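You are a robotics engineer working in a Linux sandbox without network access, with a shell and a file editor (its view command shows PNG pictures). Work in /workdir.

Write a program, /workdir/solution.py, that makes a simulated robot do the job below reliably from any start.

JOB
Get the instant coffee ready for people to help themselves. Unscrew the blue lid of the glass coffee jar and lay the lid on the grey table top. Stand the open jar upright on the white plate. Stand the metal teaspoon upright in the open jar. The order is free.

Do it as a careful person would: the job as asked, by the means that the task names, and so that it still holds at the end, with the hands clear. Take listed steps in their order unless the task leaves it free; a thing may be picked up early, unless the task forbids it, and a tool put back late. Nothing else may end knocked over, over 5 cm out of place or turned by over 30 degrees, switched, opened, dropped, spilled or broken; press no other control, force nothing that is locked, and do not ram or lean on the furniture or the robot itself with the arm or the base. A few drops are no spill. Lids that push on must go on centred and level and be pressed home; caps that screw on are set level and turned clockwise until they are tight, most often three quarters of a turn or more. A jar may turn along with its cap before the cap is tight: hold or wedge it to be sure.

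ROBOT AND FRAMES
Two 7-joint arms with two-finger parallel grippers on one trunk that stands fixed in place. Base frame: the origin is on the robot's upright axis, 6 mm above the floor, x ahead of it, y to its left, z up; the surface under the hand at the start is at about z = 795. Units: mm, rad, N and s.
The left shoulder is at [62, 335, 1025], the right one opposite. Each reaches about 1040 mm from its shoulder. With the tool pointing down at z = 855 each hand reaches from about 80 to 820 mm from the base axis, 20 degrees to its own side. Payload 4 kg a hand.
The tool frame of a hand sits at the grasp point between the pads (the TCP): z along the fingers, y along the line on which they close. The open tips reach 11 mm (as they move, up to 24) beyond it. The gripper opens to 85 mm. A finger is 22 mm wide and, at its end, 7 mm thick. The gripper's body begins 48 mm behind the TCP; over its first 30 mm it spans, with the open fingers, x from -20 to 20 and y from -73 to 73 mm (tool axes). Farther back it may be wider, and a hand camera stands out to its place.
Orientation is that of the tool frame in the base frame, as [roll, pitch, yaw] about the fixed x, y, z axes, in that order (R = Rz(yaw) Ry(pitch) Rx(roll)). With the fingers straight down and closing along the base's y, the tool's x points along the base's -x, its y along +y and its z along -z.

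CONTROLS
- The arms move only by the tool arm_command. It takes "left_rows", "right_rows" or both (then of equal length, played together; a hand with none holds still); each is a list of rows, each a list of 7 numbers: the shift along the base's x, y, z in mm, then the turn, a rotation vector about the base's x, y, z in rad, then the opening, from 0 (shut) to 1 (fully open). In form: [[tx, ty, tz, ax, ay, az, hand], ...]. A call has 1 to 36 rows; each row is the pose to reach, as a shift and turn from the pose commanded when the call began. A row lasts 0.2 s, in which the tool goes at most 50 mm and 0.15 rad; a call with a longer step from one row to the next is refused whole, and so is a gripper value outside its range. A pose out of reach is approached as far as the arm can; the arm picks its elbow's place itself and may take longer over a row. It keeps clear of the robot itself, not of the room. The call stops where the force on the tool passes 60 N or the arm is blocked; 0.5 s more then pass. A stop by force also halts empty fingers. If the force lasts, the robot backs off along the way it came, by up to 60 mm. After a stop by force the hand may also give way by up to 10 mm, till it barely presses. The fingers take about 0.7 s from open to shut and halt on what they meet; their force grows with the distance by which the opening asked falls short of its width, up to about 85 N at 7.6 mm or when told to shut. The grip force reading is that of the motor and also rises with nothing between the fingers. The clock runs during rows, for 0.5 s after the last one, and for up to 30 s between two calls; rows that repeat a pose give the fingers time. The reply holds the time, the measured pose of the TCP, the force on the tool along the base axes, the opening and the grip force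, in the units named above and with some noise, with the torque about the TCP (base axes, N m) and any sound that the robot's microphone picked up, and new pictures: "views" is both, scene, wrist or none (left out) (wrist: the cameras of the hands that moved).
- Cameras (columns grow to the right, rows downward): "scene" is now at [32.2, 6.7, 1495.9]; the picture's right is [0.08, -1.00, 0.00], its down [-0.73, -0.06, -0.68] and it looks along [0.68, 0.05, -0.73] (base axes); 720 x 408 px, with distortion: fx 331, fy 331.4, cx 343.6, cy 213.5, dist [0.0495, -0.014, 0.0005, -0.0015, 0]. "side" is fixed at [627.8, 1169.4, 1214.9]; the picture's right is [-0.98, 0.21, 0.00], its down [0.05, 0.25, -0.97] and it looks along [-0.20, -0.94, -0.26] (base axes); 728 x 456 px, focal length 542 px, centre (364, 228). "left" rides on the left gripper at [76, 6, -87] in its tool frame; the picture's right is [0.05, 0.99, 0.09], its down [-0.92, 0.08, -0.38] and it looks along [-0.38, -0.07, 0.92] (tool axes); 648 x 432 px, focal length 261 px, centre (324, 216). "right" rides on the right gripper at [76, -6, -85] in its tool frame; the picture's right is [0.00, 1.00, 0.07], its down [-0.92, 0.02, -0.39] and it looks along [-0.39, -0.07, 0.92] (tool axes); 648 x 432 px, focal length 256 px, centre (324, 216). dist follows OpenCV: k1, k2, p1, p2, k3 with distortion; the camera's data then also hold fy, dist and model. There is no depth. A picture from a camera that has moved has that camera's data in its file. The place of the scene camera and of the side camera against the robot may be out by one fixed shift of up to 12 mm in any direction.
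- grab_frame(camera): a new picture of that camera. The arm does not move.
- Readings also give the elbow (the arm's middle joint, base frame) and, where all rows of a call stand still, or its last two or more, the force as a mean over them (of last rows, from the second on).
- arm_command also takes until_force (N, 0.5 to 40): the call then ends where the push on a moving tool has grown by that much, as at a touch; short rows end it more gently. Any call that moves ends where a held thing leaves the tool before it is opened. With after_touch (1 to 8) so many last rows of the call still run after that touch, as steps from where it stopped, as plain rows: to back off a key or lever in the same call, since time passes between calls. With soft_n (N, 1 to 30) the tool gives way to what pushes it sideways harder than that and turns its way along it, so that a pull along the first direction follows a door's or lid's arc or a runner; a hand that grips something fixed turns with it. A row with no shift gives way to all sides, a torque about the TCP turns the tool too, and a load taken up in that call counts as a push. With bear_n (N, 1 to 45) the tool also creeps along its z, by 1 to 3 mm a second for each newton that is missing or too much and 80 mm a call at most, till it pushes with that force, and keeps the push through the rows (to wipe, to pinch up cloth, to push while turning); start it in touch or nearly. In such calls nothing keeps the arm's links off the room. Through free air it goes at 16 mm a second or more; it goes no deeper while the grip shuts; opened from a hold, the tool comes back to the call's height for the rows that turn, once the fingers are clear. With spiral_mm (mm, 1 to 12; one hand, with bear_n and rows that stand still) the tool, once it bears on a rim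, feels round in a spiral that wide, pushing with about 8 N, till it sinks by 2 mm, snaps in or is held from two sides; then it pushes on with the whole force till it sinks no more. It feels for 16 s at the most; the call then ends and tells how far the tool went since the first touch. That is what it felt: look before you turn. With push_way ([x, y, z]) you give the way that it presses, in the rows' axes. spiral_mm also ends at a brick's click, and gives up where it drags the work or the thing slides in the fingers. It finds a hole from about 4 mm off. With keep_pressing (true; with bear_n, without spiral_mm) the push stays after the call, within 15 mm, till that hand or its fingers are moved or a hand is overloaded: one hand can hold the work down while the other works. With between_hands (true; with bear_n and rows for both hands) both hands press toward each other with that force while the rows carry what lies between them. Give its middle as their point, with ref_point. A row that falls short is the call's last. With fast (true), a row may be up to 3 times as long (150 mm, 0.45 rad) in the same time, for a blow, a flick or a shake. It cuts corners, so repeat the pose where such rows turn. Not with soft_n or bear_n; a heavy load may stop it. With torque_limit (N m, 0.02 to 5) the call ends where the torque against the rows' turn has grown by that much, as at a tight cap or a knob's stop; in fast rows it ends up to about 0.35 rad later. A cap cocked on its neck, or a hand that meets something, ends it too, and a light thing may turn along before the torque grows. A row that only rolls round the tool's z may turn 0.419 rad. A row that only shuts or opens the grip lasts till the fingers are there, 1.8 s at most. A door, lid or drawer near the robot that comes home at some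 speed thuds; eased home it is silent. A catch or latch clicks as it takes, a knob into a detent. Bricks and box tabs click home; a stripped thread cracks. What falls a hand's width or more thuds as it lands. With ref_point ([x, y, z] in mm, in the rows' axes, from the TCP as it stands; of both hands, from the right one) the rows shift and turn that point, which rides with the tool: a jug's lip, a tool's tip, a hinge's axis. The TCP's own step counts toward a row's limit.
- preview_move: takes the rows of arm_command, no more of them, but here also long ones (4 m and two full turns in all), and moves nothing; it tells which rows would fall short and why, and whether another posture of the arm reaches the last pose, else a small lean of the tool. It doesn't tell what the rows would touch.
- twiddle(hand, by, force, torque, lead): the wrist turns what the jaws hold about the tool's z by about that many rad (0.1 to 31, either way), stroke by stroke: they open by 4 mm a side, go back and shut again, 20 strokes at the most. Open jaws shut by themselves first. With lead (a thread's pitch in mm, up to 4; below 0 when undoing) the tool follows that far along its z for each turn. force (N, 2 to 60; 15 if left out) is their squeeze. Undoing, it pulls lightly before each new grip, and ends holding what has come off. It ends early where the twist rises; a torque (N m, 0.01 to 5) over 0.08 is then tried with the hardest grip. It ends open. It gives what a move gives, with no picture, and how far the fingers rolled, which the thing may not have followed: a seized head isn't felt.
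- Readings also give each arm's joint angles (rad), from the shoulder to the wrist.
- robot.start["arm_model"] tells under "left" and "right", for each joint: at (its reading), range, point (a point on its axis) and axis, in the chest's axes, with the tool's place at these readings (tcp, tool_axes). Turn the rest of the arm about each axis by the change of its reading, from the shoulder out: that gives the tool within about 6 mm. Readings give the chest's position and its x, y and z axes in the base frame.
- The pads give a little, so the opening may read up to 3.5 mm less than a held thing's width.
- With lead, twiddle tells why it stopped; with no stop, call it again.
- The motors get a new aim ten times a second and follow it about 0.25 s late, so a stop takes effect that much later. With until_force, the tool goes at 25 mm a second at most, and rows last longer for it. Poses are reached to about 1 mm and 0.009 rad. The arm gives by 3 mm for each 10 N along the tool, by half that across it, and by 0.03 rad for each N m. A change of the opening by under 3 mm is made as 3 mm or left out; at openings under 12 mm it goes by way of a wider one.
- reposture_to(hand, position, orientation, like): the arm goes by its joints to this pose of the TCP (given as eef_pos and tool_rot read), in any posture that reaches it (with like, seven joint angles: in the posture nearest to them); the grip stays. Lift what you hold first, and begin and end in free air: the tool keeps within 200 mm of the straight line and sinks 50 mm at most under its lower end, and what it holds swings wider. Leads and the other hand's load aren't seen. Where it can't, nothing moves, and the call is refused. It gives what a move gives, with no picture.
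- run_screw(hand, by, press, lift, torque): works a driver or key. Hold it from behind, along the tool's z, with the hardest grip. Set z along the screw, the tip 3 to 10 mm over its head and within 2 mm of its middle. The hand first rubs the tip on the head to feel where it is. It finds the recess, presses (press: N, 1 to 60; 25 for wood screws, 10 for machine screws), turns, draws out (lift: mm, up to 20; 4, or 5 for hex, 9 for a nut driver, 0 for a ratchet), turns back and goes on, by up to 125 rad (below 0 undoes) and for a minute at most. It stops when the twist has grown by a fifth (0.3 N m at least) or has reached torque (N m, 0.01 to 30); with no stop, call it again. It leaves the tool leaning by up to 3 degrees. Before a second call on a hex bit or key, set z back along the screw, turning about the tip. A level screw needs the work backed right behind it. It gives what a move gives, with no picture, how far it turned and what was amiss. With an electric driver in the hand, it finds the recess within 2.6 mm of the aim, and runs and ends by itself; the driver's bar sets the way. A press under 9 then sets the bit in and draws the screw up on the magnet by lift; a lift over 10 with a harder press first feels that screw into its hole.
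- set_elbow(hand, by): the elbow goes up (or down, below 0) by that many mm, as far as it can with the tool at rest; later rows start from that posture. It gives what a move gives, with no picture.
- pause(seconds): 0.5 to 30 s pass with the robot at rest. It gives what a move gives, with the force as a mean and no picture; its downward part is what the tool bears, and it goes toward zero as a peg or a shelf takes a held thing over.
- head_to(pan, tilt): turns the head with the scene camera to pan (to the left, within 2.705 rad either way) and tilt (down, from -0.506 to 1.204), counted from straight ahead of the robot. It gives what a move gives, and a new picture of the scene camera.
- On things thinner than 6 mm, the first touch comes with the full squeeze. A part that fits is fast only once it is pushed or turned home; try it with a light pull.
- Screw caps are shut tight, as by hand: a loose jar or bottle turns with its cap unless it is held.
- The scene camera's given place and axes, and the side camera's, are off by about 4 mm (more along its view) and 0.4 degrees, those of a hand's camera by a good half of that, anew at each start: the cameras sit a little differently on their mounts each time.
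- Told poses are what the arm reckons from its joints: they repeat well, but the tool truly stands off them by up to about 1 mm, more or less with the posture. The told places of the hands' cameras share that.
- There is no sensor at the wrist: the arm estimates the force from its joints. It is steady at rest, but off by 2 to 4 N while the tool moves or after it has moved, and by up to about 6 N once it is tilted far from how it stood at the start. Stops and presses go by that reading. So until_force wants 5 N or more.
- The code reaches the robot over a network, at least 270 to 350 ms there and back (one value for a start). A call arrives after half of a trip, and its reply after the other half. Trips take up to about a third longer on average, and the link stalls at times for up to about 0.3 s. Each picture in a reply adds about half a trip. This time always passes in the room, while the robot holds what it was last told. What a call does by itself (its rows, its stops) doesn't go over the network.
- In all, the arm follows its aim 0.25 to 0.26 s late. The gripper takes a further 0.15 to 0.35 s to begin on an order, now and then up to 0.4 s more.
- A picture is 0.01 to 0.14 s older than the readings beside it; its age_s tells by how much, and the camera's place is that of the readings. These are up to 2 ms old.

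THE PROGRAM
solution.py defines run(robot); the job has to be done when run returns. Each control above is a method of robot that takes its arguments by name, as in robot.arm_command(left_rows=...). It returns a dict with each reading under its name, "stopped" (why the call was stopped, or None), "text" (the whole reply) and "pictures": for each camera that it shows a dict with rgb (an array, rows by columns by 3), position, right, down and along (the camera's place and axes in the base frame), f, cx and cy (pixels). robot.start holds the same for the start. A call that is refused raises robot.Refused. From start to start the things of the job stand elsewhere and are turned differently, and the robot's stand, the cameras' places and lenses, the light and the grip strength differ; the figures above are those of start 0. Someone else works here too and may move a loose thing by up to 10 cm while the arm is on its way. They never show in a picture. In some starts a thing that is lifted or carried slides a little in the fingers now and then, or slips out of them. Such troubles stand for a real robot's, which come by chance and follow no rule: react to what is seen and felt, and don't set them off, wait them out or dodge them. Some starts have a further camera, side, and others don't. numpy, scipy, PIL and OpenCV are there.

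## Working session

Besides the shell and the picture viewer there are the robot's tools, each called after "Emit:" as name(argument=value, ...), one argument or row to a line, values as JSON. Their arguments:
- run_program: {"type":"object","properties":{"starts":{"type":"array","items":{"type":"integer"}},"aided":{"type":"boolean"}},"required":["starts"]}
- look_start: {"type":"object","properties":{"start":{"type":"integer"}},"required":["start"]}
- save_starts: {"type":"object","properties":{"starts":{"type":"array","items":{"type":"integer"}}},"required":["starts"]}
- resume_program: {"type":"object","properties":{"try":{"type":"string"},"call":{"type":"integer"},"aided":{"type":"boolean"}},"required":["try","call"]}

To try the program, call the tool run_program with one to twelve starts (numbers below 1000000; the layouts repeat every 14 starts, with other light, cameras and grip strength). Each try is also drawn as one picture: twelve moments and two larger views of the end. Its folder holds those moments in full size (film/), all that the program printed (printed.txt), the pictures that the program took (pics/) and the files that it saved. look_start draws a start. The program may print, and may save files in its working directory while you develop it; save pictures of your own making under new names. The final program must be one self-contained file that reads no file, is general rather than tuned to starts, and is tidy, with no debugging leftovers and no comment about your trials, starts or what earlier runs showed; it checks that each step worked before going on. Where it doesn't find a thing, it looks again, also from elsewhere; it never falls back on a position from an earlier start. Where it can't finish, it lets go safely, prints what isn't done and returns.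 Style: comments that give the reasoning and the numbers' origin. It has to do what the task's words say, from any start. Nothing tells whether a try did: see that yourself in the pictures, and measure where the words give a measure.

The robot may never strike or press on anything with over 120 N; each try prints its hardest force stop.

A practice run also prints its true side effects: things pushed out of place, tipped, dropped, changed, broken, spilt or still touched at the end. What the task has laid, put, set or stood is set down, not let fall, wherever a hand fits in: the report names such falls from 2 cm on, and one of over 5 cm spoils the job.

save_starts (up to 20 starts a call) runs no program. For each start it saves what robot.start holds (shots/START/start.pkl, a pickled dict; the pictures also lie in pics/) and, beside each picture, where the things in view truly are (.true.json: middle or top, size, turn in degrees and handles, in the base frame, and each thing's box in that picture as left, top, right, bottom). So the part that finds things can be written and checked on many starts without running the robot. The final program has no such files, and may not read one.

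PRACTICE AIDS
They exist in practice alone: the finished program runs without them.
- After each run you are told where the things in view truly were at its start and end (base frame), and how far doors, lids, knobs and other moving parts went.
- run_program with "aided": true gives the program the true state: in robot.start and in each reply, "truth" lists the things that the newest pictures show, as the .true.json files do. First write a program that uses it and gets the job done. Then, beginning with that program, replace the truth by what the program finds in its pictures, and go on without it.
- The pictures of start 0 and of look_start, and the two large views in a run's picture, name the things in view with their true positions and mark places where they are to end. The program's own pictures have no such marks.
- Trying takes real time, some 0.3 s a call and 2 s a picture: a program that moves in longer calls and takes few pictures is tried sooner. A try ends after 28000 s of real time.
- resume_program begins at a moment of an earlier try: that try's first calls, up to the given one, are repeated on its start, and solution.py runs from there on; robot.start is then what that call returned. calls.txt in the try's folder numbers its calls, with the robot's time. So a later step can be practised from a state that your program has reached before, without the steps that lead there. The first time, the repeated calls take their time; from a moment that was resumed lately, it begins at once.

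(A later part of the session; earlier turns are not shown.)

```bash
cd /workdir && sed -n 295,580p src/p4_job.py
```

```text
        rig.travel(hand, poses[0])
        seen = see()
        if seen is None:
            raise Setback(f"the {name} is not where it was")
        settled = np.linalg.norm(seen - getattr(scene, name)) < 12
        setattr(scene, name, seen)
        note("close_in", name, scene)
        scene.publish()
    raise Setback(f"the {name} does not stay in its place")


# ---------------------------------------------------------------------------------------------
# The jar
# ---------------------------------------------------------------------------------------------

# Pitched down by 10 degrees, the hand's plug stays 24 mm over the table, above the plate's rim,
# and its camera stays out of the circle of the fingers that turn the lid.
SIDE_PITCH = np.radians(10)
CARRY_HEIGHT = 38  # clears the plate's rim and the pad of paper, with a margin for sliding
LIFTING_REACH = 870  # from about 920 mm out, the shoulder's motor cannot raise the jar


def side_grip(foot, azimuth):
    way = heading(azimuth) * np.cos(SIDE_PITCH) - UP * np.sin(SIDE_PITCH)
    return make_pose(foot + WAIST_HEIGHT * UP - 4 * way, way, UP)


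def backed(pose, distance):
    return pose @ shift((0, 0, -distance))


def carry_path(rig, hand, angles, grip, start, goal):
    """Poses that carry the jar upright from one foot to another, the last with it set down, and the
    arm's posture there; or None. The jar turns about its own axis as suits the arm, and there is
    room to draw the hand back."""
    if apart([start, goal], rig.arms[hand].shoulder).max() > LIFTING_REACH:
        return None
    for lift in (CARRY_HEIGHT * UP, (CARRY_HEIGHT + MUG_HEIGHT) * UP):
        if rig.gap(SHAPES["jar"] + np.linspace(start, goal, 30)[:, None] + lift, ("jar",)) < 8:
            continue
        paths = []
        for spin in np.arange(-2.4, 2.5, 0.15):
            end = shift(goal) @ turn(spin * UP)
            jars = [shift(start + lift)] + between(shift(start + lift), shift(lift) @ end, 8) + [end]
            path = [jar @ shift(-start) @ grip for jar in jars]
            paths.append(path + [backed(path[-1], 90)])
        for path in sorted(paths, key=lambda path: rig.strain(hand, path, angles)):
            postures = rig.feasible(hand, path, FULL_OPENING, 6, ("table", "jar"), angles)
            if postures:
                return path[:-1], postures[-2]
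    return None


def opening_places(rig, scene, goal):
    """Pairs of a holding hand and a foot where the other hand can unscrew from straight above,
    the best first: with little carrying, above all of the open jar, and a good spot for the lid."""
    options = []
    for top in SIDE:
        def suits(foot):
            grip = lid_grips(rig, top, foot + LID_SEAT * UP)[0]
            spare = shift(20 * UP + 15 * rig.outward(top, foot)) @ grip
            return rig.feasible(top, [grip, spare], FULL_OPENING, 30, ("jar",))

        def carrying(foot):
            return sum(weight * leg + 200 * (leg > 0)
                       for weight, leg in ((1, apart(foot, scene.jar)), (2, apart(foot, goal))))

        free = (foot for foot in sorted(free_feet(rig, scene), key=carrying)
                if apart(foot, rig.arms[top].shoulder) < 690 and suits(foot))
        for foot in [foot for foot in (scene.jar, goal) if suits(foot)] + list(itertools.islice(free, 0, 60, 15)):
            cost = carrying(foot) + min(2000, lid_spot_costs(rig, scene, top, foot).min())
            options.append((cost, OTHER[top], foot))
    return [option[1:] for option in sorted(options, key=lambda option: option[0])]


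def free_feet(rig, scene):
    """Places, 20 mm apart, where the jar can stand for a while and either hand can lift it."""
    feet = AREA[::10, ::10] + scene.table * UP
    free = (scene.inside[::10, ::10] > 70) & (scene.from_spoon(feet) > JAR_RADIUS + 35)
    for arm in rig.arms.values():
        free &= apart(feet, arm.shoulder) < LIFTING_REACH - 30
    return [foot for foot in feet[free] if rig.gap(SHAPES["jar"] + foot, ("table", "jar")) > 30]


def jar_routes(rig, scene):
    """A hand and the feet at which it sets the jar down in turn, the best first. A shut jar is opened
    at the first foot. Where no hand can go all the way, the other one goes on in the next round."""
    goal = scene.jar if scene.on_plate(scene.jar, WELL_PLAY) else scene.plate + PLATE_FLOOR * UP
    if scene.jar_shut():
        places = opening_places(rig, scene, goal)
        yield from ((hand, [foot, goal]) for hand, foot in places)
        yield from ((hand, [foot]) for hand, foot in places)
    else:
        near, far = sorted(SIDE, key=lambda hand: apart(goal, rig.arms[hand].shoulder))
        yield from ((near, [goal]), (far, [goal]))
        feet = sorted(free_feet(rig, scene), key=lambda foot: apart(foot, scene.jar) + 1.2 * apart(foot, goal))
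        yield from ((far, [foot]) for foot in feet[:100:10] if apart(foot, scene.jar) > JAR_RADIUS)


def plan_jar(rig, scene):
    """The holding hand, the side from which it comes, and its route."""
    for hand, route in jar_routes(rig, scene):
        ahead = bearing(rig.outward(hand, scene.jar))

        def awkwardness(swing):  # an arm that comes round from its own side leaves the other one more room
            return rig.strain(hand, jar_approach(scene.jar, ahead + swing)) + 0.1 * (swing * SIDE[hand] > 0)

        for azimuth in ahead + np.array(sorted(np.arange(-2, 2, 0.1), key=awkwardness)):
            path = jar_approach(scene.jar, azimuth)
            postures = rig.feasible(hand, path, FULL_OPENING, 6, ("table", "jar"))
            leg = postures and (path, postures[-1])
            for start, goal in zip([scene.jar] + route, route):
                if leg and apart(start, goal) > 0:
                    leg = carry_path(rig, hand, leg[1], leg[0][-1], start, goal)
            if leg:
                return hand, azimuth, route
    raise Setback("no hand can take the jar to the plate")


def jar_approach(foot, azimuth):
    """From 130 mm the whole jar and its surroundings are in view; at 65 mm the tips are about to pass it."""
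    return [backed(side_grip(foot, azimuth), distance) for distance in (130, 65, 0)]


def sight_jar(rig, scene, hand):
    """Correct the jar's place by a close look from the side."""
    seen = find_jar([rig.look(hand)], around(scene.jar), scene.jar[2])
    if seen is not None and apart(seen, scene.jar) > JAR_RADIUS:
        raise Setback("the jar has been moved")
    if scene.confirms_jar(seen, 15):
        scene.put_jar(seen)
        note("close_in", "jar", scene)


def take_jar(rig, scene, hand, azimuth):
    rig.travel(hand, jar_approach(scene.jar, azimuth)[0])
    for stage in (0, 1):
        sight_jar(rig, scene, hand)
        if rig.move(hand, jar_approach(scene.jar, azimuth)[stage:stage + 2], 10.0, TOUCH_FORCE):
            raise Setback("the hand met something on its way round the jar")
    if not rig.take(hand, "jar", shift(scene.jar)):
        raise Setback("the fingers missed the jar")
    scene.publish()


def watch(rig, hand, point, side, slopes, distances, see):
    """Look down at a point with a free hand, from about that side, and from up to three places."""
    poses = []
    for slope, distance, aside in itertools.product(slopes, distances, (0, -0.45, 0.45, -0.9, 0.9)):
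        back = heading(side + SIDE[hand] * aside) * np.cos(slope) + UP * np.sin(slope)
        poses.append(make_pose(point + distance * back, -back, UP))
    clear = (pose for pose in poses if rig.feasible(hand, [pose], FULL_OPENING, 70, ())
             and rig.arm_gap(hand, [rig.arms[hand].solve(pose)]) > 80)
    for pose in itertools.islice(clear, 3):
        rig.travel(hand, pose)
        seen = see(rig.look(hand))
        if seen is not None:
            return seen
    return None


def carry_jar(rig, scene, hand, goal):
    """Carry the jar to over a foot, and tell whether that could be done in the present grip."""
    below = rig.held(hand)[:3, 3].copy()
    drop, below[2] = below[2] - scene.jar[2], scene.jar[2]
    leg = carry_path(rig, hand, rig.angles(hand), shift(-drop * UP) @ rig.tool(hand), below, goal)
    if leg:
        rig.travel(OTHER[hand], stand_pose(OTHER[hand], STANDS[-1]))
        rig.move(hand, leg[0][:1], 12.0)
        rig.move(hand, leg[0][1:-1], 20.0)  # at 100 mm/s a jar that slips out stays on its foot
    return bool(leg)


def set_jar_down(rig, scene, hand, level):
    foot = rig.held(hand)[:3, 3]
    rig.feel(hand, (level - 12 - foot[2]) * UP)  # with no touch by then, it stands and the pads slide on it
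    scene.put_jar(np.append(foot[:2], level))
    rig.loads[hand] = ("jar", np.linalg.inv(rig.tool(hand)) @ shift(scene.jar))  # it may have slid in the grip


def jar_to_plate(rig, scene, hand):
    """The plate may be moved while the jar is on its way, so it is looked at once the jar is over it."""
    def see(view):
        return find_plate([view], around(scene.plate), scene.table)

    other = OTHER[hand]
    for _ in range(4):
        if not carry_jar(rig, scene, hand, scene.plate + PLATE_FLOOR * UP):
            break
        side = bearing(-rig.outward(other, scene.plate)) - SIDE[other] * 0.5
        seen = watch(rig, other, scene.plate, side, (1.2, 0.95, 0.75, 0.6), (350, 450), see)
        if seen is None:
            break
        scene.plate = seen
        note("close_in", "plate", scene)
        scene.publish()
        if apart(rig.held(hand)[:3, 3], scene.plate) < 10:
            set_jar_down(rig, scene, hand, scene.table + PLATE_FLOOR)
            return
    # Here the jar may hang over the plate's rim, so it goes back to near where it came from.
    for foot in sorted(free_feet(rig, scene), key=lambda foot: apart(foot, scene.jar))[:100:10]:
        if carry_jar(rig, scene, hand, foot):
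            break
    raise Setback("the plate is not where the jar can be taken")


def serve_jar(rig, scene):
    """Open the jar if it is shut, and stand it on the plate."""
    hand, azimuth, route = plan_jar(rig, scene)
    note("plan_jar", hand, azimuth, route)
    legs = [(foot, apart(foot, before) > 0) for before, foot in zip([scene.jar] + route, route)]
    take_jar(rig, scene, hand, azimuth)
    scene.begun = True
    for foot, carried in legs:
        if carried and apart(foot, scene.plate) < PLATE_WELL:
            jar_to_plate(rig, scene, hand)
        elif carried:
            if not carry_jar(rig, scene, hand, foot):
                raise Setback("the jar cannot be carried on in this grip")
            set_jar_down(rig, scene, hand, scene.table)
        if scene.jar_shut():
            unscrew(rig, scene, OTHER[hand])
            lay_lid(rig, scene)
    rig.release(hand)
    scene.publish()
    rig.move(hand, [backed(rig.tool(hand), 90)], 15.0)


# ---------------------------------------------------------------------------------------------
# The spoon
# ---------------------------------------------------------------------------------------------

# Where to pinch the spoon's edges, from the handle's end, and each place's drawback in rad of lean. At
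# 62 mm the handle arches high on either face. The ends are for a spoon that lies hard by another thing.
PINCHES = {62: 0.0, 76: 0.3, 116: 1.0, 35: 1.0, 10: 1.3}
BITE = 26  # how much of the handle the second hand takes; this leaves 25 mm between the hands
BITE_OPENING = 40


def handle_grip(angle, facing):
    """In the spoon's frame: the grip on the handle's flat faces, fingers along it or at that angle."""
    tips = make_pose((BITE - SPOON_LENGTH / 2, 0, 3), heading(0), facing * heading(np.pi / 2))
    return backed(tips @ turn((0, angle, 0), (0, 0, -BITE / 2)), tip_reach(0))


def insertion(rig, hand, jar, spoon_in_tool):
    """Poses that lead the spoon from over the mouth down to 9 mm over the jar's floor; or None.

    Where the reach asks for it, the spoon leans about the mouth's middle, less and less as the
    bowl goes deeper: it has 20 mm to the wall. The last pose draws the open fingers out again.
    """
    mouth, poses = jar + JAR_HEIGHT * UP, []
    # Deeper than this, the links behind the fingers would meet the rim; sooner if they stand askew.
    bottom = JAR_HEIGHT - JAR_FLOOR - 9 - 25 * abs(spoon_in_tool[0, 0])
    for depth in (-30, 30, 70, 110, bottom - 20):
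        middle = 7 if depth < 50 else 3  # over the spoon's underside: first of the bowl, then of the fingers
        tip = make_pose(placed(spoon_in_tool, (SPOON_LENGTH / 2, 0, middle)), spoon_in_tool[:3, 0], heading(0))
        upright = make_pose(mouth - depth * UP, -UP, rig.outward(hand, mouth)) @ np.linalg.inv(tip)
        poses.append(rig.leaning(hand, upright, min(0.55, 20 / max(depth, 1)), mouth))
    if rig.arms[hand].follow(poses) is None:
        return None
    along = poses[-1][:3, :3] @ spoon_in_tool[:3, 0]
    return poses + [shift(20 * along) @ poses[-1]]


def handover(rig, scene, giver, spoon_in_tool, angle, margin):
    """Poses for the giving hand (offer, away) and the taking hand (ready, grip); or None.

    With the spoon slanting, bowl down, both hands can come from above and meet low over the table.
    """
    taker = OTHER[giver]
    if angle is None:
        return None
    taking_hand = placed(spoon_in_tool @ handle_grip(angle, SIDE[taker]), np.vstack(hand_parts(BITE_OPENING)))
    if cKDTree(taking_hand).query(np.vstack(hand_parts(pinch_opening(spoon_in_tool))))[0].min() < margin:
        return None
    for height, slope, swing, x, y in itertools.product((45, 130, 220), (0.8, 1.1, 0.5), (0, 0.5, -0.5),
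                                                        (500, 420, 580), (0, 120, -120)):
        toward = heading(SIDE[taker] * np.pi / 2 + swing)
        along = -toward * np.cos(slope) - UP * np.sin(slope)
        middle = (x, y, scene.table + height + np.sin(slope) * SPOON_LENGTH / 2)
        spoon = make_pose(middle, UP * np.cos(slope) - toward * np.sin(slope), along)
        offer, grip = spoon @ np.linalg.inv(spoon_in_tool), spoon @ handle_grip(angle, SIDE[taker])
        giving, taking = [offer, backed(offer, 100)], [backed(grip, 100), grip]
        if (rig.gap(placed(spoon, SHAPES["spoon"]), ("table",)) > 35 and
                rig.feasible(giver, giving, BITE_OPENING, 35) and rig.feasible(taker, taking, BITE_OPENING, 35)):
```

```bash
cd /workdir && cat src/p1_geometry.py
```

```text
"""Open the coffee jar, lay its lid on the table, stand it on the plate and stand the spoon in it.

The program works in rounds: it surveys the table, does the first step that is still missing and
surveys again. A thing that was moved or has slipped away is thus simply found anew.

  Jar:   one hand holds it by its waist from the side, the other unscrews the lid from above and
         lays it on bare table top; then the first hand carries the jar low over to the plate.
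  Spoon: it is shorter than the jar is deep, so it can be set down in there only by fingers that
         point along it. One hand picks it off the table and offers the handle to the other.

Lengths are in mm, forces in N, angles in rad. A pose is a 4 x 4 matrix in the base frame.
"""
import functools
import itertools
import warnings

import cv2
import numpy as np
from scipy import ndimage
from scipy.spatial import cKDTree
from scipy.spatial.transform import Rotation

warnings.filterwarnings("ignore", category=RuntimeWarning)  # NaN stands for "not seen" throughout

# Sizes of the things, as measured on them. Fits and grips allow for a few percent either way.
JAR_PROFILE = ((34, 3), (38, 10), (38.5, 38), (35, 60), (38.5, 88), (38.5, 110))  # the coffee's (radius, height)
JAR_RADIUS, JAR_HEIGHT, JAR_FLOOR = 40, 163, 7
WAIST_HEIGHT = 65
LID_RADIUS, LID_HEIGHT, LID_SEAT = 32.5, 26, 141  # seat: the lid's lower edge over the jar's foot
PLATE_RADIUS, PLATE_HEIGHT, PLATE_FLOOR, PLATE_WELL = 100, 20, 6, 60
WELL_PLAY = 22  # the jar's foot is 26 mm smaller than the plate's flat well; 4 go to seeing
MUG_RADIUS, MUG_HEIGHT, MUG_HANDLE = 39, 95, 38
TABLE_DEPTH, TABLE_WIDTH = 600, 1200
TABLE_GUESS = 795  # the top's height as the task gives it; the survey measures it
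SPOON_LENGTH, SPOON_NECK = 140, 94
SPOON_SHAPE = np.array([  # from the handle's end: distance, half width, height over the table
    (0, 2.5, 2), (5, 4.8, 3), (50, 3.9, 8), (85, 2.2, 13), (94, 3.5, 11), (100, 9.5, 11),
    (107, 13, 11), (116, 14.5, 11), (126, 13, 11), (134, 9, 11), (140, 2, 11)])

UP = np.array([0.0, 0.0, 1.0])
SIDE = {"left": 1, "right": -1}
OTHER = {"left": "right", "right": "left"}
FULL_OPENING = 85


# ---------------------------------------------------------------------------------------------
# Geometry and the robot's body
# ---------------------------------------------------------------------------------------------

def unit(vector):
    return np.asarray(vector, float) / np.linalg.norm(vector, axis=-1, keepdims=True)


def heading(angle):
    return np.array([np.cos(angle), np.sin(angle), 0.0])


def bearing(vector):
    return np.arctan2(vector[1], vector[0])


def wrap(angle):
    return (angle + np.pi) % (2 * np.pi) - np.pi


def apart(a, b):
    """Distance as seen from above."""
    return np.linalg.norm(np.asarray(a)[..., :2] - np.asarray(b)[..., :2], axis=-1)


def make_pose(position, z, x):
    """The pose with this z axis whose x axis comes nearest to the one given."""
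    z = unit(z)
    x = unit(x - z * np.dot(x, z))
    pose = np.eye(4)
    pose[:3] = np.column_stack([x, np.cross(z, x), z, position])
    return pose


def shift(vector):
    pose = np.eye(4)
    pose[:3, 3] = vector
    return pose


def turn(vector, centre=(0, 0, 0)):
    """A turn by a rotation vector about a point."""
    pose = np.eye(4)
    pose[:3, :3] = cv2.Rodrigues(np.asarray(vector, float))[0]
    pose[:3, 3] = centre - pose[:3, :3] @ centre
    return pose


def turn_between(start, end):
    return Rotation.from_matrix(end[:3, :3] @ start[:3, :3].T).as_rotvec()


def placed(pose, points):
    return np.asarray(points) @ pose[:3, :3].T + pose[:3, 3]


def grid(xs, ys, zs=0.0):
    """All combinations of the coordinates, as an array (x, y[, z], 3)."""
    points = np.stack(np.meshgrid(xs, ys, zs, indexing="ij"), -1).astype(float)
    return points if np.ndim(zs) else points[:, :, 0]


def rings(profile, count=12):
    """Points round the z axis for each (radius, height)."""
    angles = np.arange(count) * 2 * np.pi / count
    return np.array([(r * np.cos(a), r * np.sin(a), z) for r, z in profile for a in angles])


def tube(start, end, radius):
    """Points on a cylinder, close enough together to measure clearances by them."""
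    axis = end - start
    heights = np.linspace(0, np.linalg.norm(axis), 8)
    across = np.eye(3)[np.argmin(np.abs(axis))]
    return placed(make_pose(start, axis, across), rings([(radius, z) for z in heights], 8))


def tip_reach(opening):
    """How far the tips stand beyond the TCP: on their 57 mm links, 11 mm open and 24 mm shut."""
    return np.sqrt(57 ** 2 - (opening / 2 - 5) ** 2) - 32.5


@functools.cache
def hand_parts(opening):
    """The hand as convex clouds of points in its tool frame, the two fingers first."""
    span, tip, inner = np.linspace, tip_reach(opening), opening / 2
    finger = grid([-11, 11], [inner, inner + 14], span(tip - 40, tip, 3)).reshape(-1, 3)
    links = np.vstack([grid([-20, 20], [inner, inner + 22], tip - 42),
                       grid([-20, 20], [inner / 2 + 5, max(inner + 32, 50)], -55),
                       grid([-20, 20], [10, 66], -85)]).reshape(-1, 3)
    camera = grid(span(63, 98, 3), [-13, 13], span(-115, -80, 3))
    vision_module = grid(span(33, 80, 3), span(-45, 45, 4), [-165, -130])
    plug = grid([-56, -32], [-14, 14], span(-120, -80, 3))
    palm = grid([-20, 20], span(-38, 38, 3), [-78, -48])
    body = rings([(38, -78), (38, -115)] + [(46, z) for z in span(-150, -350, 6)])
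    mirror = (1, -1, 1)
    parts = [finger, finger * mirror, links, links * mirror, palm, plug, body, camera, vision_module]
    return [part.reshape(-1, 3) for part in parts]


class Arm:
    """Kinematics of one arm. Its joint axes run z, y, z, y, z, y, z when all read zero."""

    def __init__(self, start, hand):
        model = start["arm_model"][hand]
        chest = shift(start["chest position"])
        chest[:3, :3] = np.transpose(start["chest axes"])
        self.readings = np.array(model["at"])
        self.points = placed(chest, model["point"])
        self.axes = unit(model["axis"] @ chest[:3, :3].T)
        self.tool = chest @ make_pose(model["tcp"], model["tool_axes"][2], model["tool_axes"][0])
        # Near the end of a joint's range, rows make the arm swing its elbow about.
        self.low, self.high = (np.array(model["range"]) + (0.18, -0.18)).T
        self.low[3] = 0.35  # nor can it follow rows with a straight elbow

        joints, self.zero_tool = self.chain(np.zeros(7))
        self.signs = np.sign([axis[1 if i % 2 else 2] for i, (_, axis) in enumerate(joints)])
        heights = [joints[i][0][2] for i in (1, 3, 5)] + [self.zero_tool[2, 3]]
        self.shoulder = np.append(joints[0][0][:2], heights[0])
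        self.upper, self.fore, self.hand = np.diff(heights)

    def chain(self, angles):
        """Each joint's point and axis, and the tool's pose."""
        motion, joints = np.eye(4), []
        for point, axis, change in zip(self.points, self.axes, angles - self.readings):
            joints.append((placed(motion, point), motion[:3, :3] @ axis))
            motion = motion @ turn(axis * change, point)
        return joints, motion @ self.tool

    def solve(self, pose, coming_from=None, any_roll=False):
        """Joint angles that reach the pose with the elbow on top, or None. Of the wrist's two ways
        to bend, rows keep the one that the arm comes from; else the less twisted is tried first."""
        if pose is None:
            return None
        wrist = pose[:3, 3] - self.hand * pose[:3, 2] - self.shoulder
        cosine = (wrist @ wrist - self.upper ** 2 - self.fore ** 2) / (2 * self.upper * self.fore)
        if abs(cosine) > 1:
            return None
        swing, bend = bearing(wrist), np.arccos(cosine)
        lean = np.arccos(unit(wrist)[2]) - np.arctan2(self.fore * np.sin(bend), self.upper + self.fore * cosine)
        forearm = turn((0, 0, swing)) @ turn((0, lean + bend, 0))
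        rest = forearm[:3, :3].T @ pose[:3, :3] @ self.zero_tool[:3, :3].T
        if rest[2, 2] > np.cos(0.3):  # with a straight wrist, small moves need large turns
            return None
        sign = 1 if rest[0, 2] >= 0 else -1
        for flip in (sign, -sign) if coming_from is None else (np.sign(coming_from[5] * self.signs[5]),):
            angles = self.signs * np.array([
                swing, lean, 0, bend, bearing(flip * rest[:, 2]), flip * np.arccos(rest[2, 2]),
                np.arctan2(flip * rest[2, 1], -flip * rest[2, 0])])
            if np.all(((self.low < angles) & (angles < self.high))[:6 if any_roll else 7]):
                return angles
        return None

    def follow(self, poses, angles=None):
        """The postures in which rows take the arm through the poses, or None if they cannot."""
        postures = []
        for pose in poses:
            before, angles = angles, self.solve(pose, angles)
            if angles is None or before is not None and np.abs(angles - before).max() > 1.5:
                return None
            postures.append(angles)
        return postures

    def stages(self, start, end):
        """Postures on the even way from one to another, the last being the end. A reposture keeps the
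        tool within 200 mm of the straight line and 50 mm under its ends, by a detour if need be. Between
        these postures the even way takes about half of that, so the arm needs no detour."""
        postures = np.linspace(start, end, 13)
        places = np.array([self.chain(angles)[1][:3, 3] for angles in postures])
        bulge = np.linalg.norm(places - np.linspace(places[0], places[-1], 13), axis=1).max()
        if bulge < 100 and places[:, 2].min() > places[[0, -1], 2].min() - 25:
            return [end]
        stop = max(postures[4:9], key=lambda angles: abs(angles[5]))  # not with a straight wrist
        return self.stages(start, stop) + self.stages(stop, end)

    def parts(self, angles, on_tool):
        """What rides on the tool, the forearm and the upper arm, as clouds in the base frame."""
        joints, tool = self.chain(angles)
        elbow, wrist = joints[3][0], joints[5][0]
        beyond = 45 * unit(wrist - elbow)  # the joints' housings stand out past their axes
        return ([placed(tool, part) for part in on_tool]
                + [tube(elbow - beyond, wrist + beyond, 52), tube(self.shoulder, elbow, 62)])
```

```bash
cd /workdir && cat src/p2_vision.py
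```

```text
# ---------------------------------------------------------------------------------------------
# Seeing. There is no depth, so each finder proposes places in space and asks the pictures.
# ---------------------------------------------------------------------------------------------

AREA = grid(np.arange(170, 1000, 2.0), np.arange(-740, 740, 2.0))  # all that the arms reach


def cell_of(place):
    return np.unravel_index(np.argmin(apart(AREA, place)), AREA.shape[:2])


def around(place):
    """The cells of AREA where a thing last seen at this place can be: it may be moved by 100 mm."""
    return apart(AREA, place) < 125


def local_contrast(image, reach):
    """The range of an image's values within so many pixels."""
    steps = itertools.product(range(-reach, reach + 1), repeat=2)
    return np.ptp([np.roll(image, step, (0, 1)) for step in steps], axis=0)


class View:
    """A picture with its camera. Its colour maps are NaN where a screen hides the room."""

    def __init__(self, picture, screens=(), correction=0.0):
        self.origin = np.array(picture["position"]) + correction
        self.axes = np.array([picture[name] for name in ("right", "down", "along")])
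        self.focal = np.array([picture["f"], picture.get("fy", picture["f"])])
        self.centre = np.array([picture["cx"], picture["cy"]]) - 0.5
        self.distortion = picture.get("dist")

        rgb = cv2.GaussianBlur(picture["rgb"].astype(np.float32), (0, 0), 0.6) + 8  # 8 calms the blacks
        rgb[self.covered(screens, rgb.shape[:2])] = np.nan
        # Table, floor and paper fill most of any picture and are all but neutral, so dividing
        # by the medians takes out both colour cast and exposure.
        rgb /= np.nanmedian(rgb / rgb.mean(-1, keepdims=True), axis=(0, 1)) * np.nanmedian(rgb)
        red, green, blue = np.moveaxis(rgb, -1, 0)
        self.light, self.grey = np.log(rgb), np.log(rgb.mean(-1))
        self.blue = np.clip(8 * (0.88 - np.maximum(red, green) / blue), 0, 1)
        self.green = np.clip(8 * (0.88 - np.maximum(red, blue) / green), 0, 1)
        dark = np.clip(5 * (0.75 - rgb.mean(-1)), 0, 1)
        self.coffee_or_label = np.maximum(dark, self.blue) * (1 - self.green)
        self.busy = np.clip(8 * (local_contrast(self.grey, 2) - 0.15), 0, 1)

    def covered(self, screens, shape):
        """The pixels behind convex clouds of points, with a margin of 5."""
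        mask = np.zeros(shape, np.uint8)
        for screen in screens:
            pixels = self.project(screen)
            pixels = pixels[np.isfinite(pixels[:, 0])].astype(np.int32)
            if len(pixels) > 2:
                cv2.fillConvexPoly(mask, cv2.convexHull(pixels), 1)
        return cv2.dilate(mask, np.ones((11, 11))) > 0

    def hide(self, screens):
        """Blank tall things out of the grey map, in which flat things are looked for."""
        self.grey[self.covered(screens, self.grey.shape)] = np.nan

    def project(self, points):
        """Pixel coordinates; NaN for points that are not well in front of the lens."""
        local = (points - self.origin) @ self.axes.T
        xy = local[..., :2] / np.where(local[..., 2:] > 10, local[..., 2:], np.nan)
        if self.distortion is not None:
            # The polynomial holds only inside the picture; its skew terms stay under a pixel.
            k1, k2 = self.distortion[:2]
            square = np.minimum((xy * xy).sum(-1, keepdims=True), 3)
            xy = xy * (1 + square * (k1 + square * k2))
        return (xy * self.focal + self.centre).astype(np.float32)

    def at(self, image, points, nudge=0.0):
        """What one of the colour maps shows at points in space, optionally some pixels aside."""
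        pixels = np.nan_to_num(self.project(points) + np.float32(nudge), nan=-9)
        values = cv2.remap(image, pixels.reshape(len(pixels), -1, 2), None, cv2.INTER_LINEAR,
                           borderValue=(np.nan,) * 3)
        return values.reshape(pixels.shape[:-1] + image.shape[2:])


def search(score, start, spans, step):
    """The point within the spans (x, y, z) that scores best, coarsely and then finely."""
    best, spans = np.array(start, float), np.array(spans, float)
    for _ in range(2):
        points = best + grid(*(np.arange(-s, s + step / 2, step) for s in spans)).reshape(-1, 3)
        scores = np.nan_to_num(score(points))
        best, spans, step = points[np.argmax(scores)], np.minimum(spans, step), step / 4
    return best, scores.max()


def camera_error(pictures_and_tools):
    """By how much a hand's camera is off its told place (tool axes), from its own open fingers.

    The jar leaves the fingers 5 mm a side, and the told place alone may be out by nearly that.
    """
    steps = np.linspace(0, 1, 8)[:, None]
    edges = (((10, 43.5, 10), (10, 48, 10), (0.6, 0, 0.6)),  # a pad's outline: from, to, outward
             ((7, 42.5, 11), (-7, 42.5, 11), (0, -0.9, 0)),
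             ((-11, 42.5, 6), (-11, 42.5, -12), (0, -0.9, 0)))
    finger = np.vstack([np.hstack([a + steps * np.subtract(b, a), np.tile(out, (8, 1))]) for a, b, out in edges])
    outline, outward = np.hsplit(np.vstack([finger, finger * (1, -1, 1, 1, -1, 1)]), 2)
    views = [(View(picture), tool) for picture, tool in pictures_and_tools]

    def dark_on_light(errors):
        points = outline - errors[:, None]
        rises = [view.at(view.grey, placed(tool, points + outward))
                 - view.at(view.grey, placed(tool, points - outward)) for view, tool in views]
        return np.nanmean(rises, axis=(0, 2))

    error, contrast = search(dark_on_light, (0, 0, 0), (9, 9, 9), 1.0)
    return error if contrast > 0.25 else np.zeros(3)


def table_height(views, guess):
    """The height at which the print on the papers coincides in the pictures."""
    def agreement(height):
        layers = [view.at(view.grey, AREA[20:-40, 80:-80] + height * UP) for view in views]
        details = [np.nan_to_num(np.clip(cv2.GaussianBlur(a, (0, 0), 1) - cv2.GaussianBlur(a, (0, 0), 3), -.05, .05))
                   for a in layers]
        return sum(np.sum(a * b) for a, b in itertools.combinations(details, 2))

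    rough = max(guess + np.arange(-40, 41, 4.0), key=agreement)
    return max(rough + np.arange(-3, 3.1, 0.5), key=agreement) - 2  # the sheets are 0 to 4 mm thick


def silhouette(view, profile, foot):
    """Up to 120 points round the outline of a round thing, from its foot, with outward normals in pixels."""
    surface = rings(profile, 48)
    pixels = view.project(surface + foot)
    corners = cv2.convexHull(pixels, returnPoints=False)[:, 0]
    corners = np.append(corners, corners[0])
    sides = np.diff(pixels[corners], axis=0)
    along = np.append(0, np.cumsum(np.linalg.norm(sides, axis=1)))
    marks = np.arange(0, along[-1] - 1, max(3, along[-1] / 120))
    points = np.column_stack([np.interp(marks, along, c) for c in surface[corners].T])
    radii, heights = np.transpose(profile)
    points[:, :2] = unit(points[:, :2]) * np.interp(points[:, 2:], heights, radii)  # a hull spans a waist
    return points, unit(sides[:, ::-1] * (1, -1))[np.searchsorted(along, marks, "right") - 1]


def fit_outline(views, colour, profile, foot, stages):
    """Move a round thing, by stages of (spans, step), to where its colour ends at its outline and
    lighter ground begins. Gives its foot and a score."""
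    def score(feet):
        values = []
        for view, points, outward in outlines:
            def drop(image, reach):
                inside, outside = (view.at(image, feet[:, None] + points, n * outward) for n in (-reach, reach))
                return inside - outside

            lighter = np.maximum(-drop(view.light, 1).min(-1), 0)
            shade = getattr(view, colour)
            values.append(lighter / (lighter + 0.4) + 0.3 * (drop(shade, 1) + drop(shade, 4)))
        # An outline that is partly hidden must not win by what little shows of it.
        return np.nansum(np.hstack(values), 1) / np.maximum(np.isfinite(np.hstack(values)).sum(1), fullest)

    for spans, step in stages:
        outlines = []
        for view in views:
            if np.isfinite(view.project(rings(profile, 48) + foot)).all():
                points, normals = silhouette(view, profile, foot)
                # The two samples lie one search step apart, so that no edge falls between the trials.
                pixels = 0.6 * step * view.focal[0] / np.linalg.norm(points.mean(0) + foot - view.origin)
                outlines.append((view, points, normals * max(1.2, pixels)))
        if not outlines:
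            return foot, 0.0
        fullest = 0.9 * max(len(points) for _, points, _ in outlines)
        foot, best = search(score, foot, spans, step)
    return foot, best


def disc_mean(image, radius):
    kernel = cv2.getStructuringElement(cv2.MORPH_ELLIPSE, (2 * int(radius) + 1,) * 2).astype(np.float32)
    return cv2.filter2D(image, -1, kernel / kernel.sum())


def peaks(scores, count, gap):
    """Cells of the highest local maxima that lie at least the gap apart."""
    tops = np.argwhere((scores == ndimage.maximum_filter(scores, 2 * gap + 1)) & (scores > 0.02))
    return [tuple(cell) for cell in tops[np.argsort(-scores[tuple(tops.T)])[:count]]]


def columns(views, colour, where, base, heights, radius, vote=np.nanmin):
    """Likely feet, each with a score, of an upright thing of that colour and radius.

    By default a point in space counts only if every view that sees it shows the colour there,
    which leaves out whatever stands on the floor beyond the table.
    """
    points = AREA[::2, ::2] + base * UP
    filled = np.zeros(points.shape[:2], np.float32)
    for height in heights:
        seen = np.array([view.at(getattr(view, colour), points + height * UP) for view in views])
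        filled += np.where(np.isfinite(seen).sum(0) >= min(2, len(views)), vote(seen, 0), 0) / len(heights)
    scores = 4 / 3 * (disc_mean(filled, radius / 4) - disc_mean(filled, radius / 2))  # disc less ring
    return [(points[cell], scores[cell]) for cell in peaks(scores * where[::2, ::2], 4, 12)]


def find_lid(views, where, bases):
    """The middle of the lid's lower edge, if that is at about one of the given heights; else None."""
    profile = ((LID_RADIUS, 0), (LID_RADIUS - 1, LID_HEIGHT - 2), (LID_RADIUS - 3, LID_HEIGHT))
    leeway = 12 if len(views) > 1 else 0  # one view alone cannot tell height from size
    # Lying, it is behind the jar in some views, so they need not all agree.
    found = [one for base in bases
             for one in columns(views, "blue", where, base, [LID_HEIGHT / 2], LID_RADIUS, np.nanmean)]
    foot, filled = max(found, key=lambda one: one[1], default=(None, 0))
    if filled < 0.4:
        return None
    foot, outline = fit_outline(views, "blue", profile, foot, [((12, 12, leeway), 3.0), ((2, 2, leeway / 6), 2.0)])
    note("lid", foot, outline, filled)
    return foot if outline > 0.55 else None


FOOT_SEARCH = (((66, 66, 0), 6.0), ((10, 10, 0), 2.0))  # along one line of sight, a column is 60 mm out


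def find_jar(views, where, base):
    """The jar's foot, or None. Open or shut, it is a column of dark coffee and blue label."""
    fits = []
    for foot, filled in columns(views, "coffee_or_label", where, base, (20, 45, 70, 95), JAR_RADIUS):
        foot, outline = fit_outline(views, "coffee_or_label", JAR_PROFILE, foot, FOOT_SEARCH)
        note("jar", foot, outline, filled)
        if where[cell_of(foot)] and outline > (0.45 if len(views) > 1 else 0.38) and filled > 0.15:
            fits.append((outline, foot))
    return max(fits, key=lambda fit: fit[0], default=(0, None))[1]


def find_clear_jar(views, where, base):
    """Where its coffee is too loose to make it dark, the jar is still a column full of small contrasts."""
    found = columns(views, "busy", where, base, (20, 50, 80, 110, 140), JAR_RADIUS)
    note("clear", found[:2])
    return next((foot for foot, score in found if score > 0.33), None)


def find_mug(views, where, table):
    """The green mug's pose, x toward its handle, or None."""
    profile = ((MUG_RADIUS, 2), (MUG_RADIUS, MUG_HEIGHT))
    handle = grid(MUG_RADIUS + np.arange(10, MUG_HANDLE, 6), [0], np.arange(20, 85, 8)).reshape(-1, 3)
    # From above only its white inside shows, so here the views need not all agree.
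    for foot, score in columns(views, "green", where, table, (5, 20, 35), MUG_RADIUS, np.nanmean):
        note("mug", foot, score)
        if score > 0.1:
            foot, _ = fit_outline(views, "green", profile, foot, FOOT_SEARCH)
            poses = [shift(foot) @ turn(angle * UP) for angle in np.radians(np.arange(0, 360, 10))]
            points, body = np.array([placed(pose, handle) for pose in poses]), [rings(profile, 24) + foot]
            beside_body = [view.at(view.green * ~view.covered(body, view.green.shape), points) for view in views]
            return poses[np.argmax(np.nansum(beside_body, (0, 2)))]
    return None


def edge_field(view, points):
    """Edges on a level grid of points, as complex numbers that turn twice as fast as the edge's
    normal. Light on dark and dark on light then count alike, print and grain cancel out, and any
    edge that stands well out of the grain has the same weight."""
    light = view.at(view.grey, points)
    slope = cv2.Sobel(light, -1, 0, 1, scale=1 / 8) + 1j * cv2.Sobel(light, -1, 1, 0, scale=1 / 8)
    grain = max(0.015, 3 * np.nanquantile(np.abs(slope), 0.4))  # most of any picture is plain
    return slope ** 2 / (np.abs(slope) ** 2 + grain ** 2)


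def along_outline(field, outline):
    """For each cell: how well the edges follow a closed outline (in cells) centred there, and
    which share of that outline is in sight."""
    sides = np.roll(outline, -1, axis=0) - outline
    normals = sides[:, 1] - 1j * sides[:, 0]
    half = int(np.abs(outline).max()) + 2
    cells = tuple(np.round(outline + sides / 2 + half).astype(int).T)
    pattern, weight = np.zeros((2 * half + 1,) * 2, np.complex64), np.zeros((2 * half + 1,) * 2, np.float32)
    np.add.at(pattern, cells, normals ** 2 / np.abs(normals))
    np.add.at(weight, cells, np.abs(normals))

    def correlate(image, kernel):
        return cv2.filter2D(np.nan_to_num(image).astype(np.float32), -1, kernel / weight.sum(),
                            borderType=cv2.BORDER_CONSTANT)

    return (correlate(field.real, pattern.real) + correlate(field.imag, pattern.imag),
            correlate(np.isfinite(field), weight))


def find_plate(views, where, table):
    """The plate's foot, or None. It may look as grey as the table, but its rim always shows."""
    fields = [edge_field(view, AREA + (table + PLATE_HEIGHT) * UP) for view in views]
    best = np.zeros(AREA.shape[:2])
    for radius in PLATE_RADIUS + np.arange(-6, 7, 2):
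        match, seen = np.sum([along_outline(field, rings([(radius / 2, 0)], 300)[:, :2]) for field in fields], 0)
        best = np.maximum(best, where * match / np.maximum(seen, 0.55 + 0.2 * len(views)))  # a short arc is no proof
    note("rim", AREA.reshape(-1, 3)[np.argmax(best)], best.max())
    return AREA.reshape(-1, 3)[np.argmax(best)] + table * UP if best.max() > 0.45 else None


def flat_edges(views, table):
    """The edge field of what lies in the table's plane; all else falls elsewhere in each view."""
    fields = np.array([edge_field(view, AREA + (table + 1) * UP) for view in views])
    return ndimage.gaussian_filter(np.nanmedian(fields.real, 0) + 1j * np.nanmedian(fields.imag, 0), 1)


def find_table_top(views, head_view, table, known_point):
    """For each cell of AREA, how far it lies inside the table's outline (below 0: outside)."""
    field = flat_edges(views, table)
    strength = np.abs(field)
    # The floor's joints can coincide in two views, so an edge counts only as much as every view
    # shows it nearby: within 4 mm, or within 16 mm for the head's camera.
    for view, size in [(view, 5) for view in views] + [(head_view, 17)]:
        own = ndimage.gaussian_filter(edge_field(view, AREA + table * UP).real, 1)
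        along, across = (ndimage.maximum_filter(np.nan_to_num(sign * own, nan=1), size) for sign in (1, -1))
        strength = np.minimum(strength, np.where(field.real > 0, along, across))
    edge = strength > 0.1
    places, directions = AREA[edge], (strength * field / np.abs(field))[edge]
    offsets = np.arange(-1300, 1300, 4)

    def two_sides(angle, width, counted):
        """Strength and middle of the best two long lines, that far apart, across a direction."""
        weights = counted * np.maximum(0, (directions * np.exp(-2j * angle)).real)
        lines, _ = np.histogram(places @ heading(angle), np.append(offsets - 2, offsets[-1] + 2), weights=weights)
        lines = ndimage.uniform_filter(lines, 3) - ndimage.median_filter(lines, 13)  # print is no line
        pairs = (np.roll(lines, width // 8) + np.roll(lines, -width // 8))
        pairs *= np.abs(offsets - known_point @ heading(angle)) < width / 2
        return pairs.max(), offsets[np.argmax(pairs)]

    def rectangle(angle):
        long_sides, ahead = two_sides(angle, TABLE_DEPTH, 1)
        between = np.abs(places @ heading(angle) - ahead) < TABLE_DEPTH / 2
        short_sides, aside = two_sides(angle + np.pi / 2, TABLE_WIDTH, between)
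        return long_sides + short_sides, angle, ahead, aside

    _, angle, ahead, aside = max(rectangle(angle) for angle in np.radians(np.arange(-25, 25, 0.25)))
    note("table", np.degrees(angle), ahead * heading(angle) + aside * heading(angle + np.pi / 2))
    return np.minimum(TABLE_DEPTH / 2 - np.abs(AREA @ heading(angle) - ahead),
                      TABLE_WIDTH / 2 - np.abs(AREA @ heading(angle + np.pi / 2) - aside))


def bare_room(views, table, on_table):
    """For each cell of AREA, the distance to the nearest sheet, print or thing."""
    field = flat_edges(views, table)
    plain = on_table & (np.abs(field) < 0.17)
    # Blank paper has no edges, but it is lighter than the top, and yellower or bluer. Under half of
    # the plain cells are paper, so the 30th percentile is the top's own colour in each view.
    lights = [view.at(view.light, AREA + table * UP) for view in views]
    rise = np.nanmedian([light - np.nanquantile(light[plain], 0.3, axis=0) for light in lights], 0)
    rise = cv2.blur(np.nan_to_num(rise), (5, 5))
    paleness = rise.mean(-1) + 2 * np.abs(rise[..., 1] - rise[..., 2])  # top: up to 0.15; paper: from 0.2
    marks, _ = ndimage.label((np.abs(field) >= 0.17) | (paleness > 0.17), np.ones((3, 3)))
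    marked = (marks > 0) & (np.bincount(marks.ravel())[marks] > 40)  # smaller ones are scratches
    return 2 * ndimage.distance_transform_edt(np.pad(on_table & np.isfinite(field) & ~marked, 1))[1:-1, 1:-1]


def spoon_outline():
    """Points round the spoon and their outward normals. The spoon's frame has its origin on the
    table under its middle, x toward the bowl and z up."""
    along = np.concatenate([[0.1, 2], np.arange(5, 94, 5.0), np.arange(94, 137, 2.5), [138.5, 139.9]])
    half, height = (np.interp(along, SPOON_SHAPE[:, 0], SPOON_SHAPE[:, i]) for i in (1, 2))
    side = np.column_stack([along - SPOON_LENGTH / 2, half, height])
    points = np.vstack([side, side[::-1] * (1, -1, 1)])
    return points, unit(np.cross(UP, np.roll(points, -1, 0) - np.roll(points, 1, 0)))


def fit_spoon(views, guess):
    """Refine a spoon's pose. The score is high where the picture changes across the outline but
    neither beside it nor, as print does, along it; and that on both sides of handle and bowl."""
    outline, normals = spoon_outline()
    quarter = 2 * (outline[:, 0] > SPOON_NECK - SPOON_LENGTH / 2) + (outline[:, 1] > 0)

    def pose(change):  # a unit moves the outline across itself by about 1 mm at most
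        return guess @ shift((2 * change[0], change[1], 0)) @ turn(UP * change[2] / 60)

    def edginess(changes):
        poses = np.array([pose(change) for change in changes])
        turns = poses[:, :3, :3].transpose(0, 2, 1)
        points, outward = outline @ turns + poses[:, None, :3, 3], normals @ turns
        offsets, scores = (2 * np.cross(guess[:3, 2], outward) - outward, -outward, 0, outward, 3 * outward), []
        for view in views:
            pixel = max(1.0, 1.1 * np.linalg.norm(guess[:3, 3] - view.origin) / view.focal[0])
            greys = np.array([view.at(view.grey, points + pixel * offset) for offset in offsets])
            jumps = np.array([np.ptp(some, axis=0) for some in (greys[:2], greys[1:4], greys[3:])])
            along, across, beside = jumps / (jumps + 0.3)
            scores.append(across - np.maximum(beside, 0.7 * along))
        scores = np.nan_to_num(np.nanmean(scores, 0))
        quarters = np.array([scores[:, quarter == k].mean(1) for k in range(4)])
        return 0.7 * quarters.mean(0) + 0.3 * quarters.min(0)

    change, score = search(edginess, (0, 0, 0), (6, 6, 6), 1.5)
    return pose(change), score


def find_spoons(views, where, ground):
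    """Likely poses of the spoon with their scores, the best first. Ground is what it would lie on,
    as a point for each cell of AREA.

    It mirrors the room, so it has no colour of its own, only sharp contrasts inside its outline.
    """
    contrasts = [local_contrast(view.at(view.grey, ground + 8 * UP), 1) for view in views]
    glitter = np.nan_to_num(np.clip(2.5 * np.nanmedian(contrasts, 0) - 0.2, 0, 1), nan=0.15).astype(np.float32)

    angles = np.radians(np.arange(0, 360, 6))
    matches = []
    for angle in angles:
        cells = np.round(placed(turn(angle * UP), spoon_outline()[0])[:, 1::-1] / 2 + 45).astype(np.int32)
        distance = ndimage.distance_transform_edt(cv2.fillPoly(np.ones((91, 91), np.uint8), [cells], 0))
        inside, outside = distance == 0, (distance > 2.5) & (distance < 8)
        matches.append(cv2.filter2D(glitter, -1, inside / inside.sum() - 1.3 * outside / outside.sum()))

    best, found = np.max(matches, 0), []
    for cell in peaks(best * where, 8, 20):
        angle = angles[np.argmax([match[cell] for match in matches])]
        guesses = [shift(ground[cell]) @ turn((angle + flip) * UP) for flip in (0, np.pi)]
        pose, outline = max((fit_spoon(views, guess) for guess in guesses), key=lambda fit: fit[1])
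        found.append((pose, outline * best[cell]))
    found.sort(key=lambda fit: -fit[1])
    note("spoons", [(pose[:2, 3], np.degrees(bearing(pose[:, 0])), 10 * score) for pose, score in found[:3]])
    return found
```

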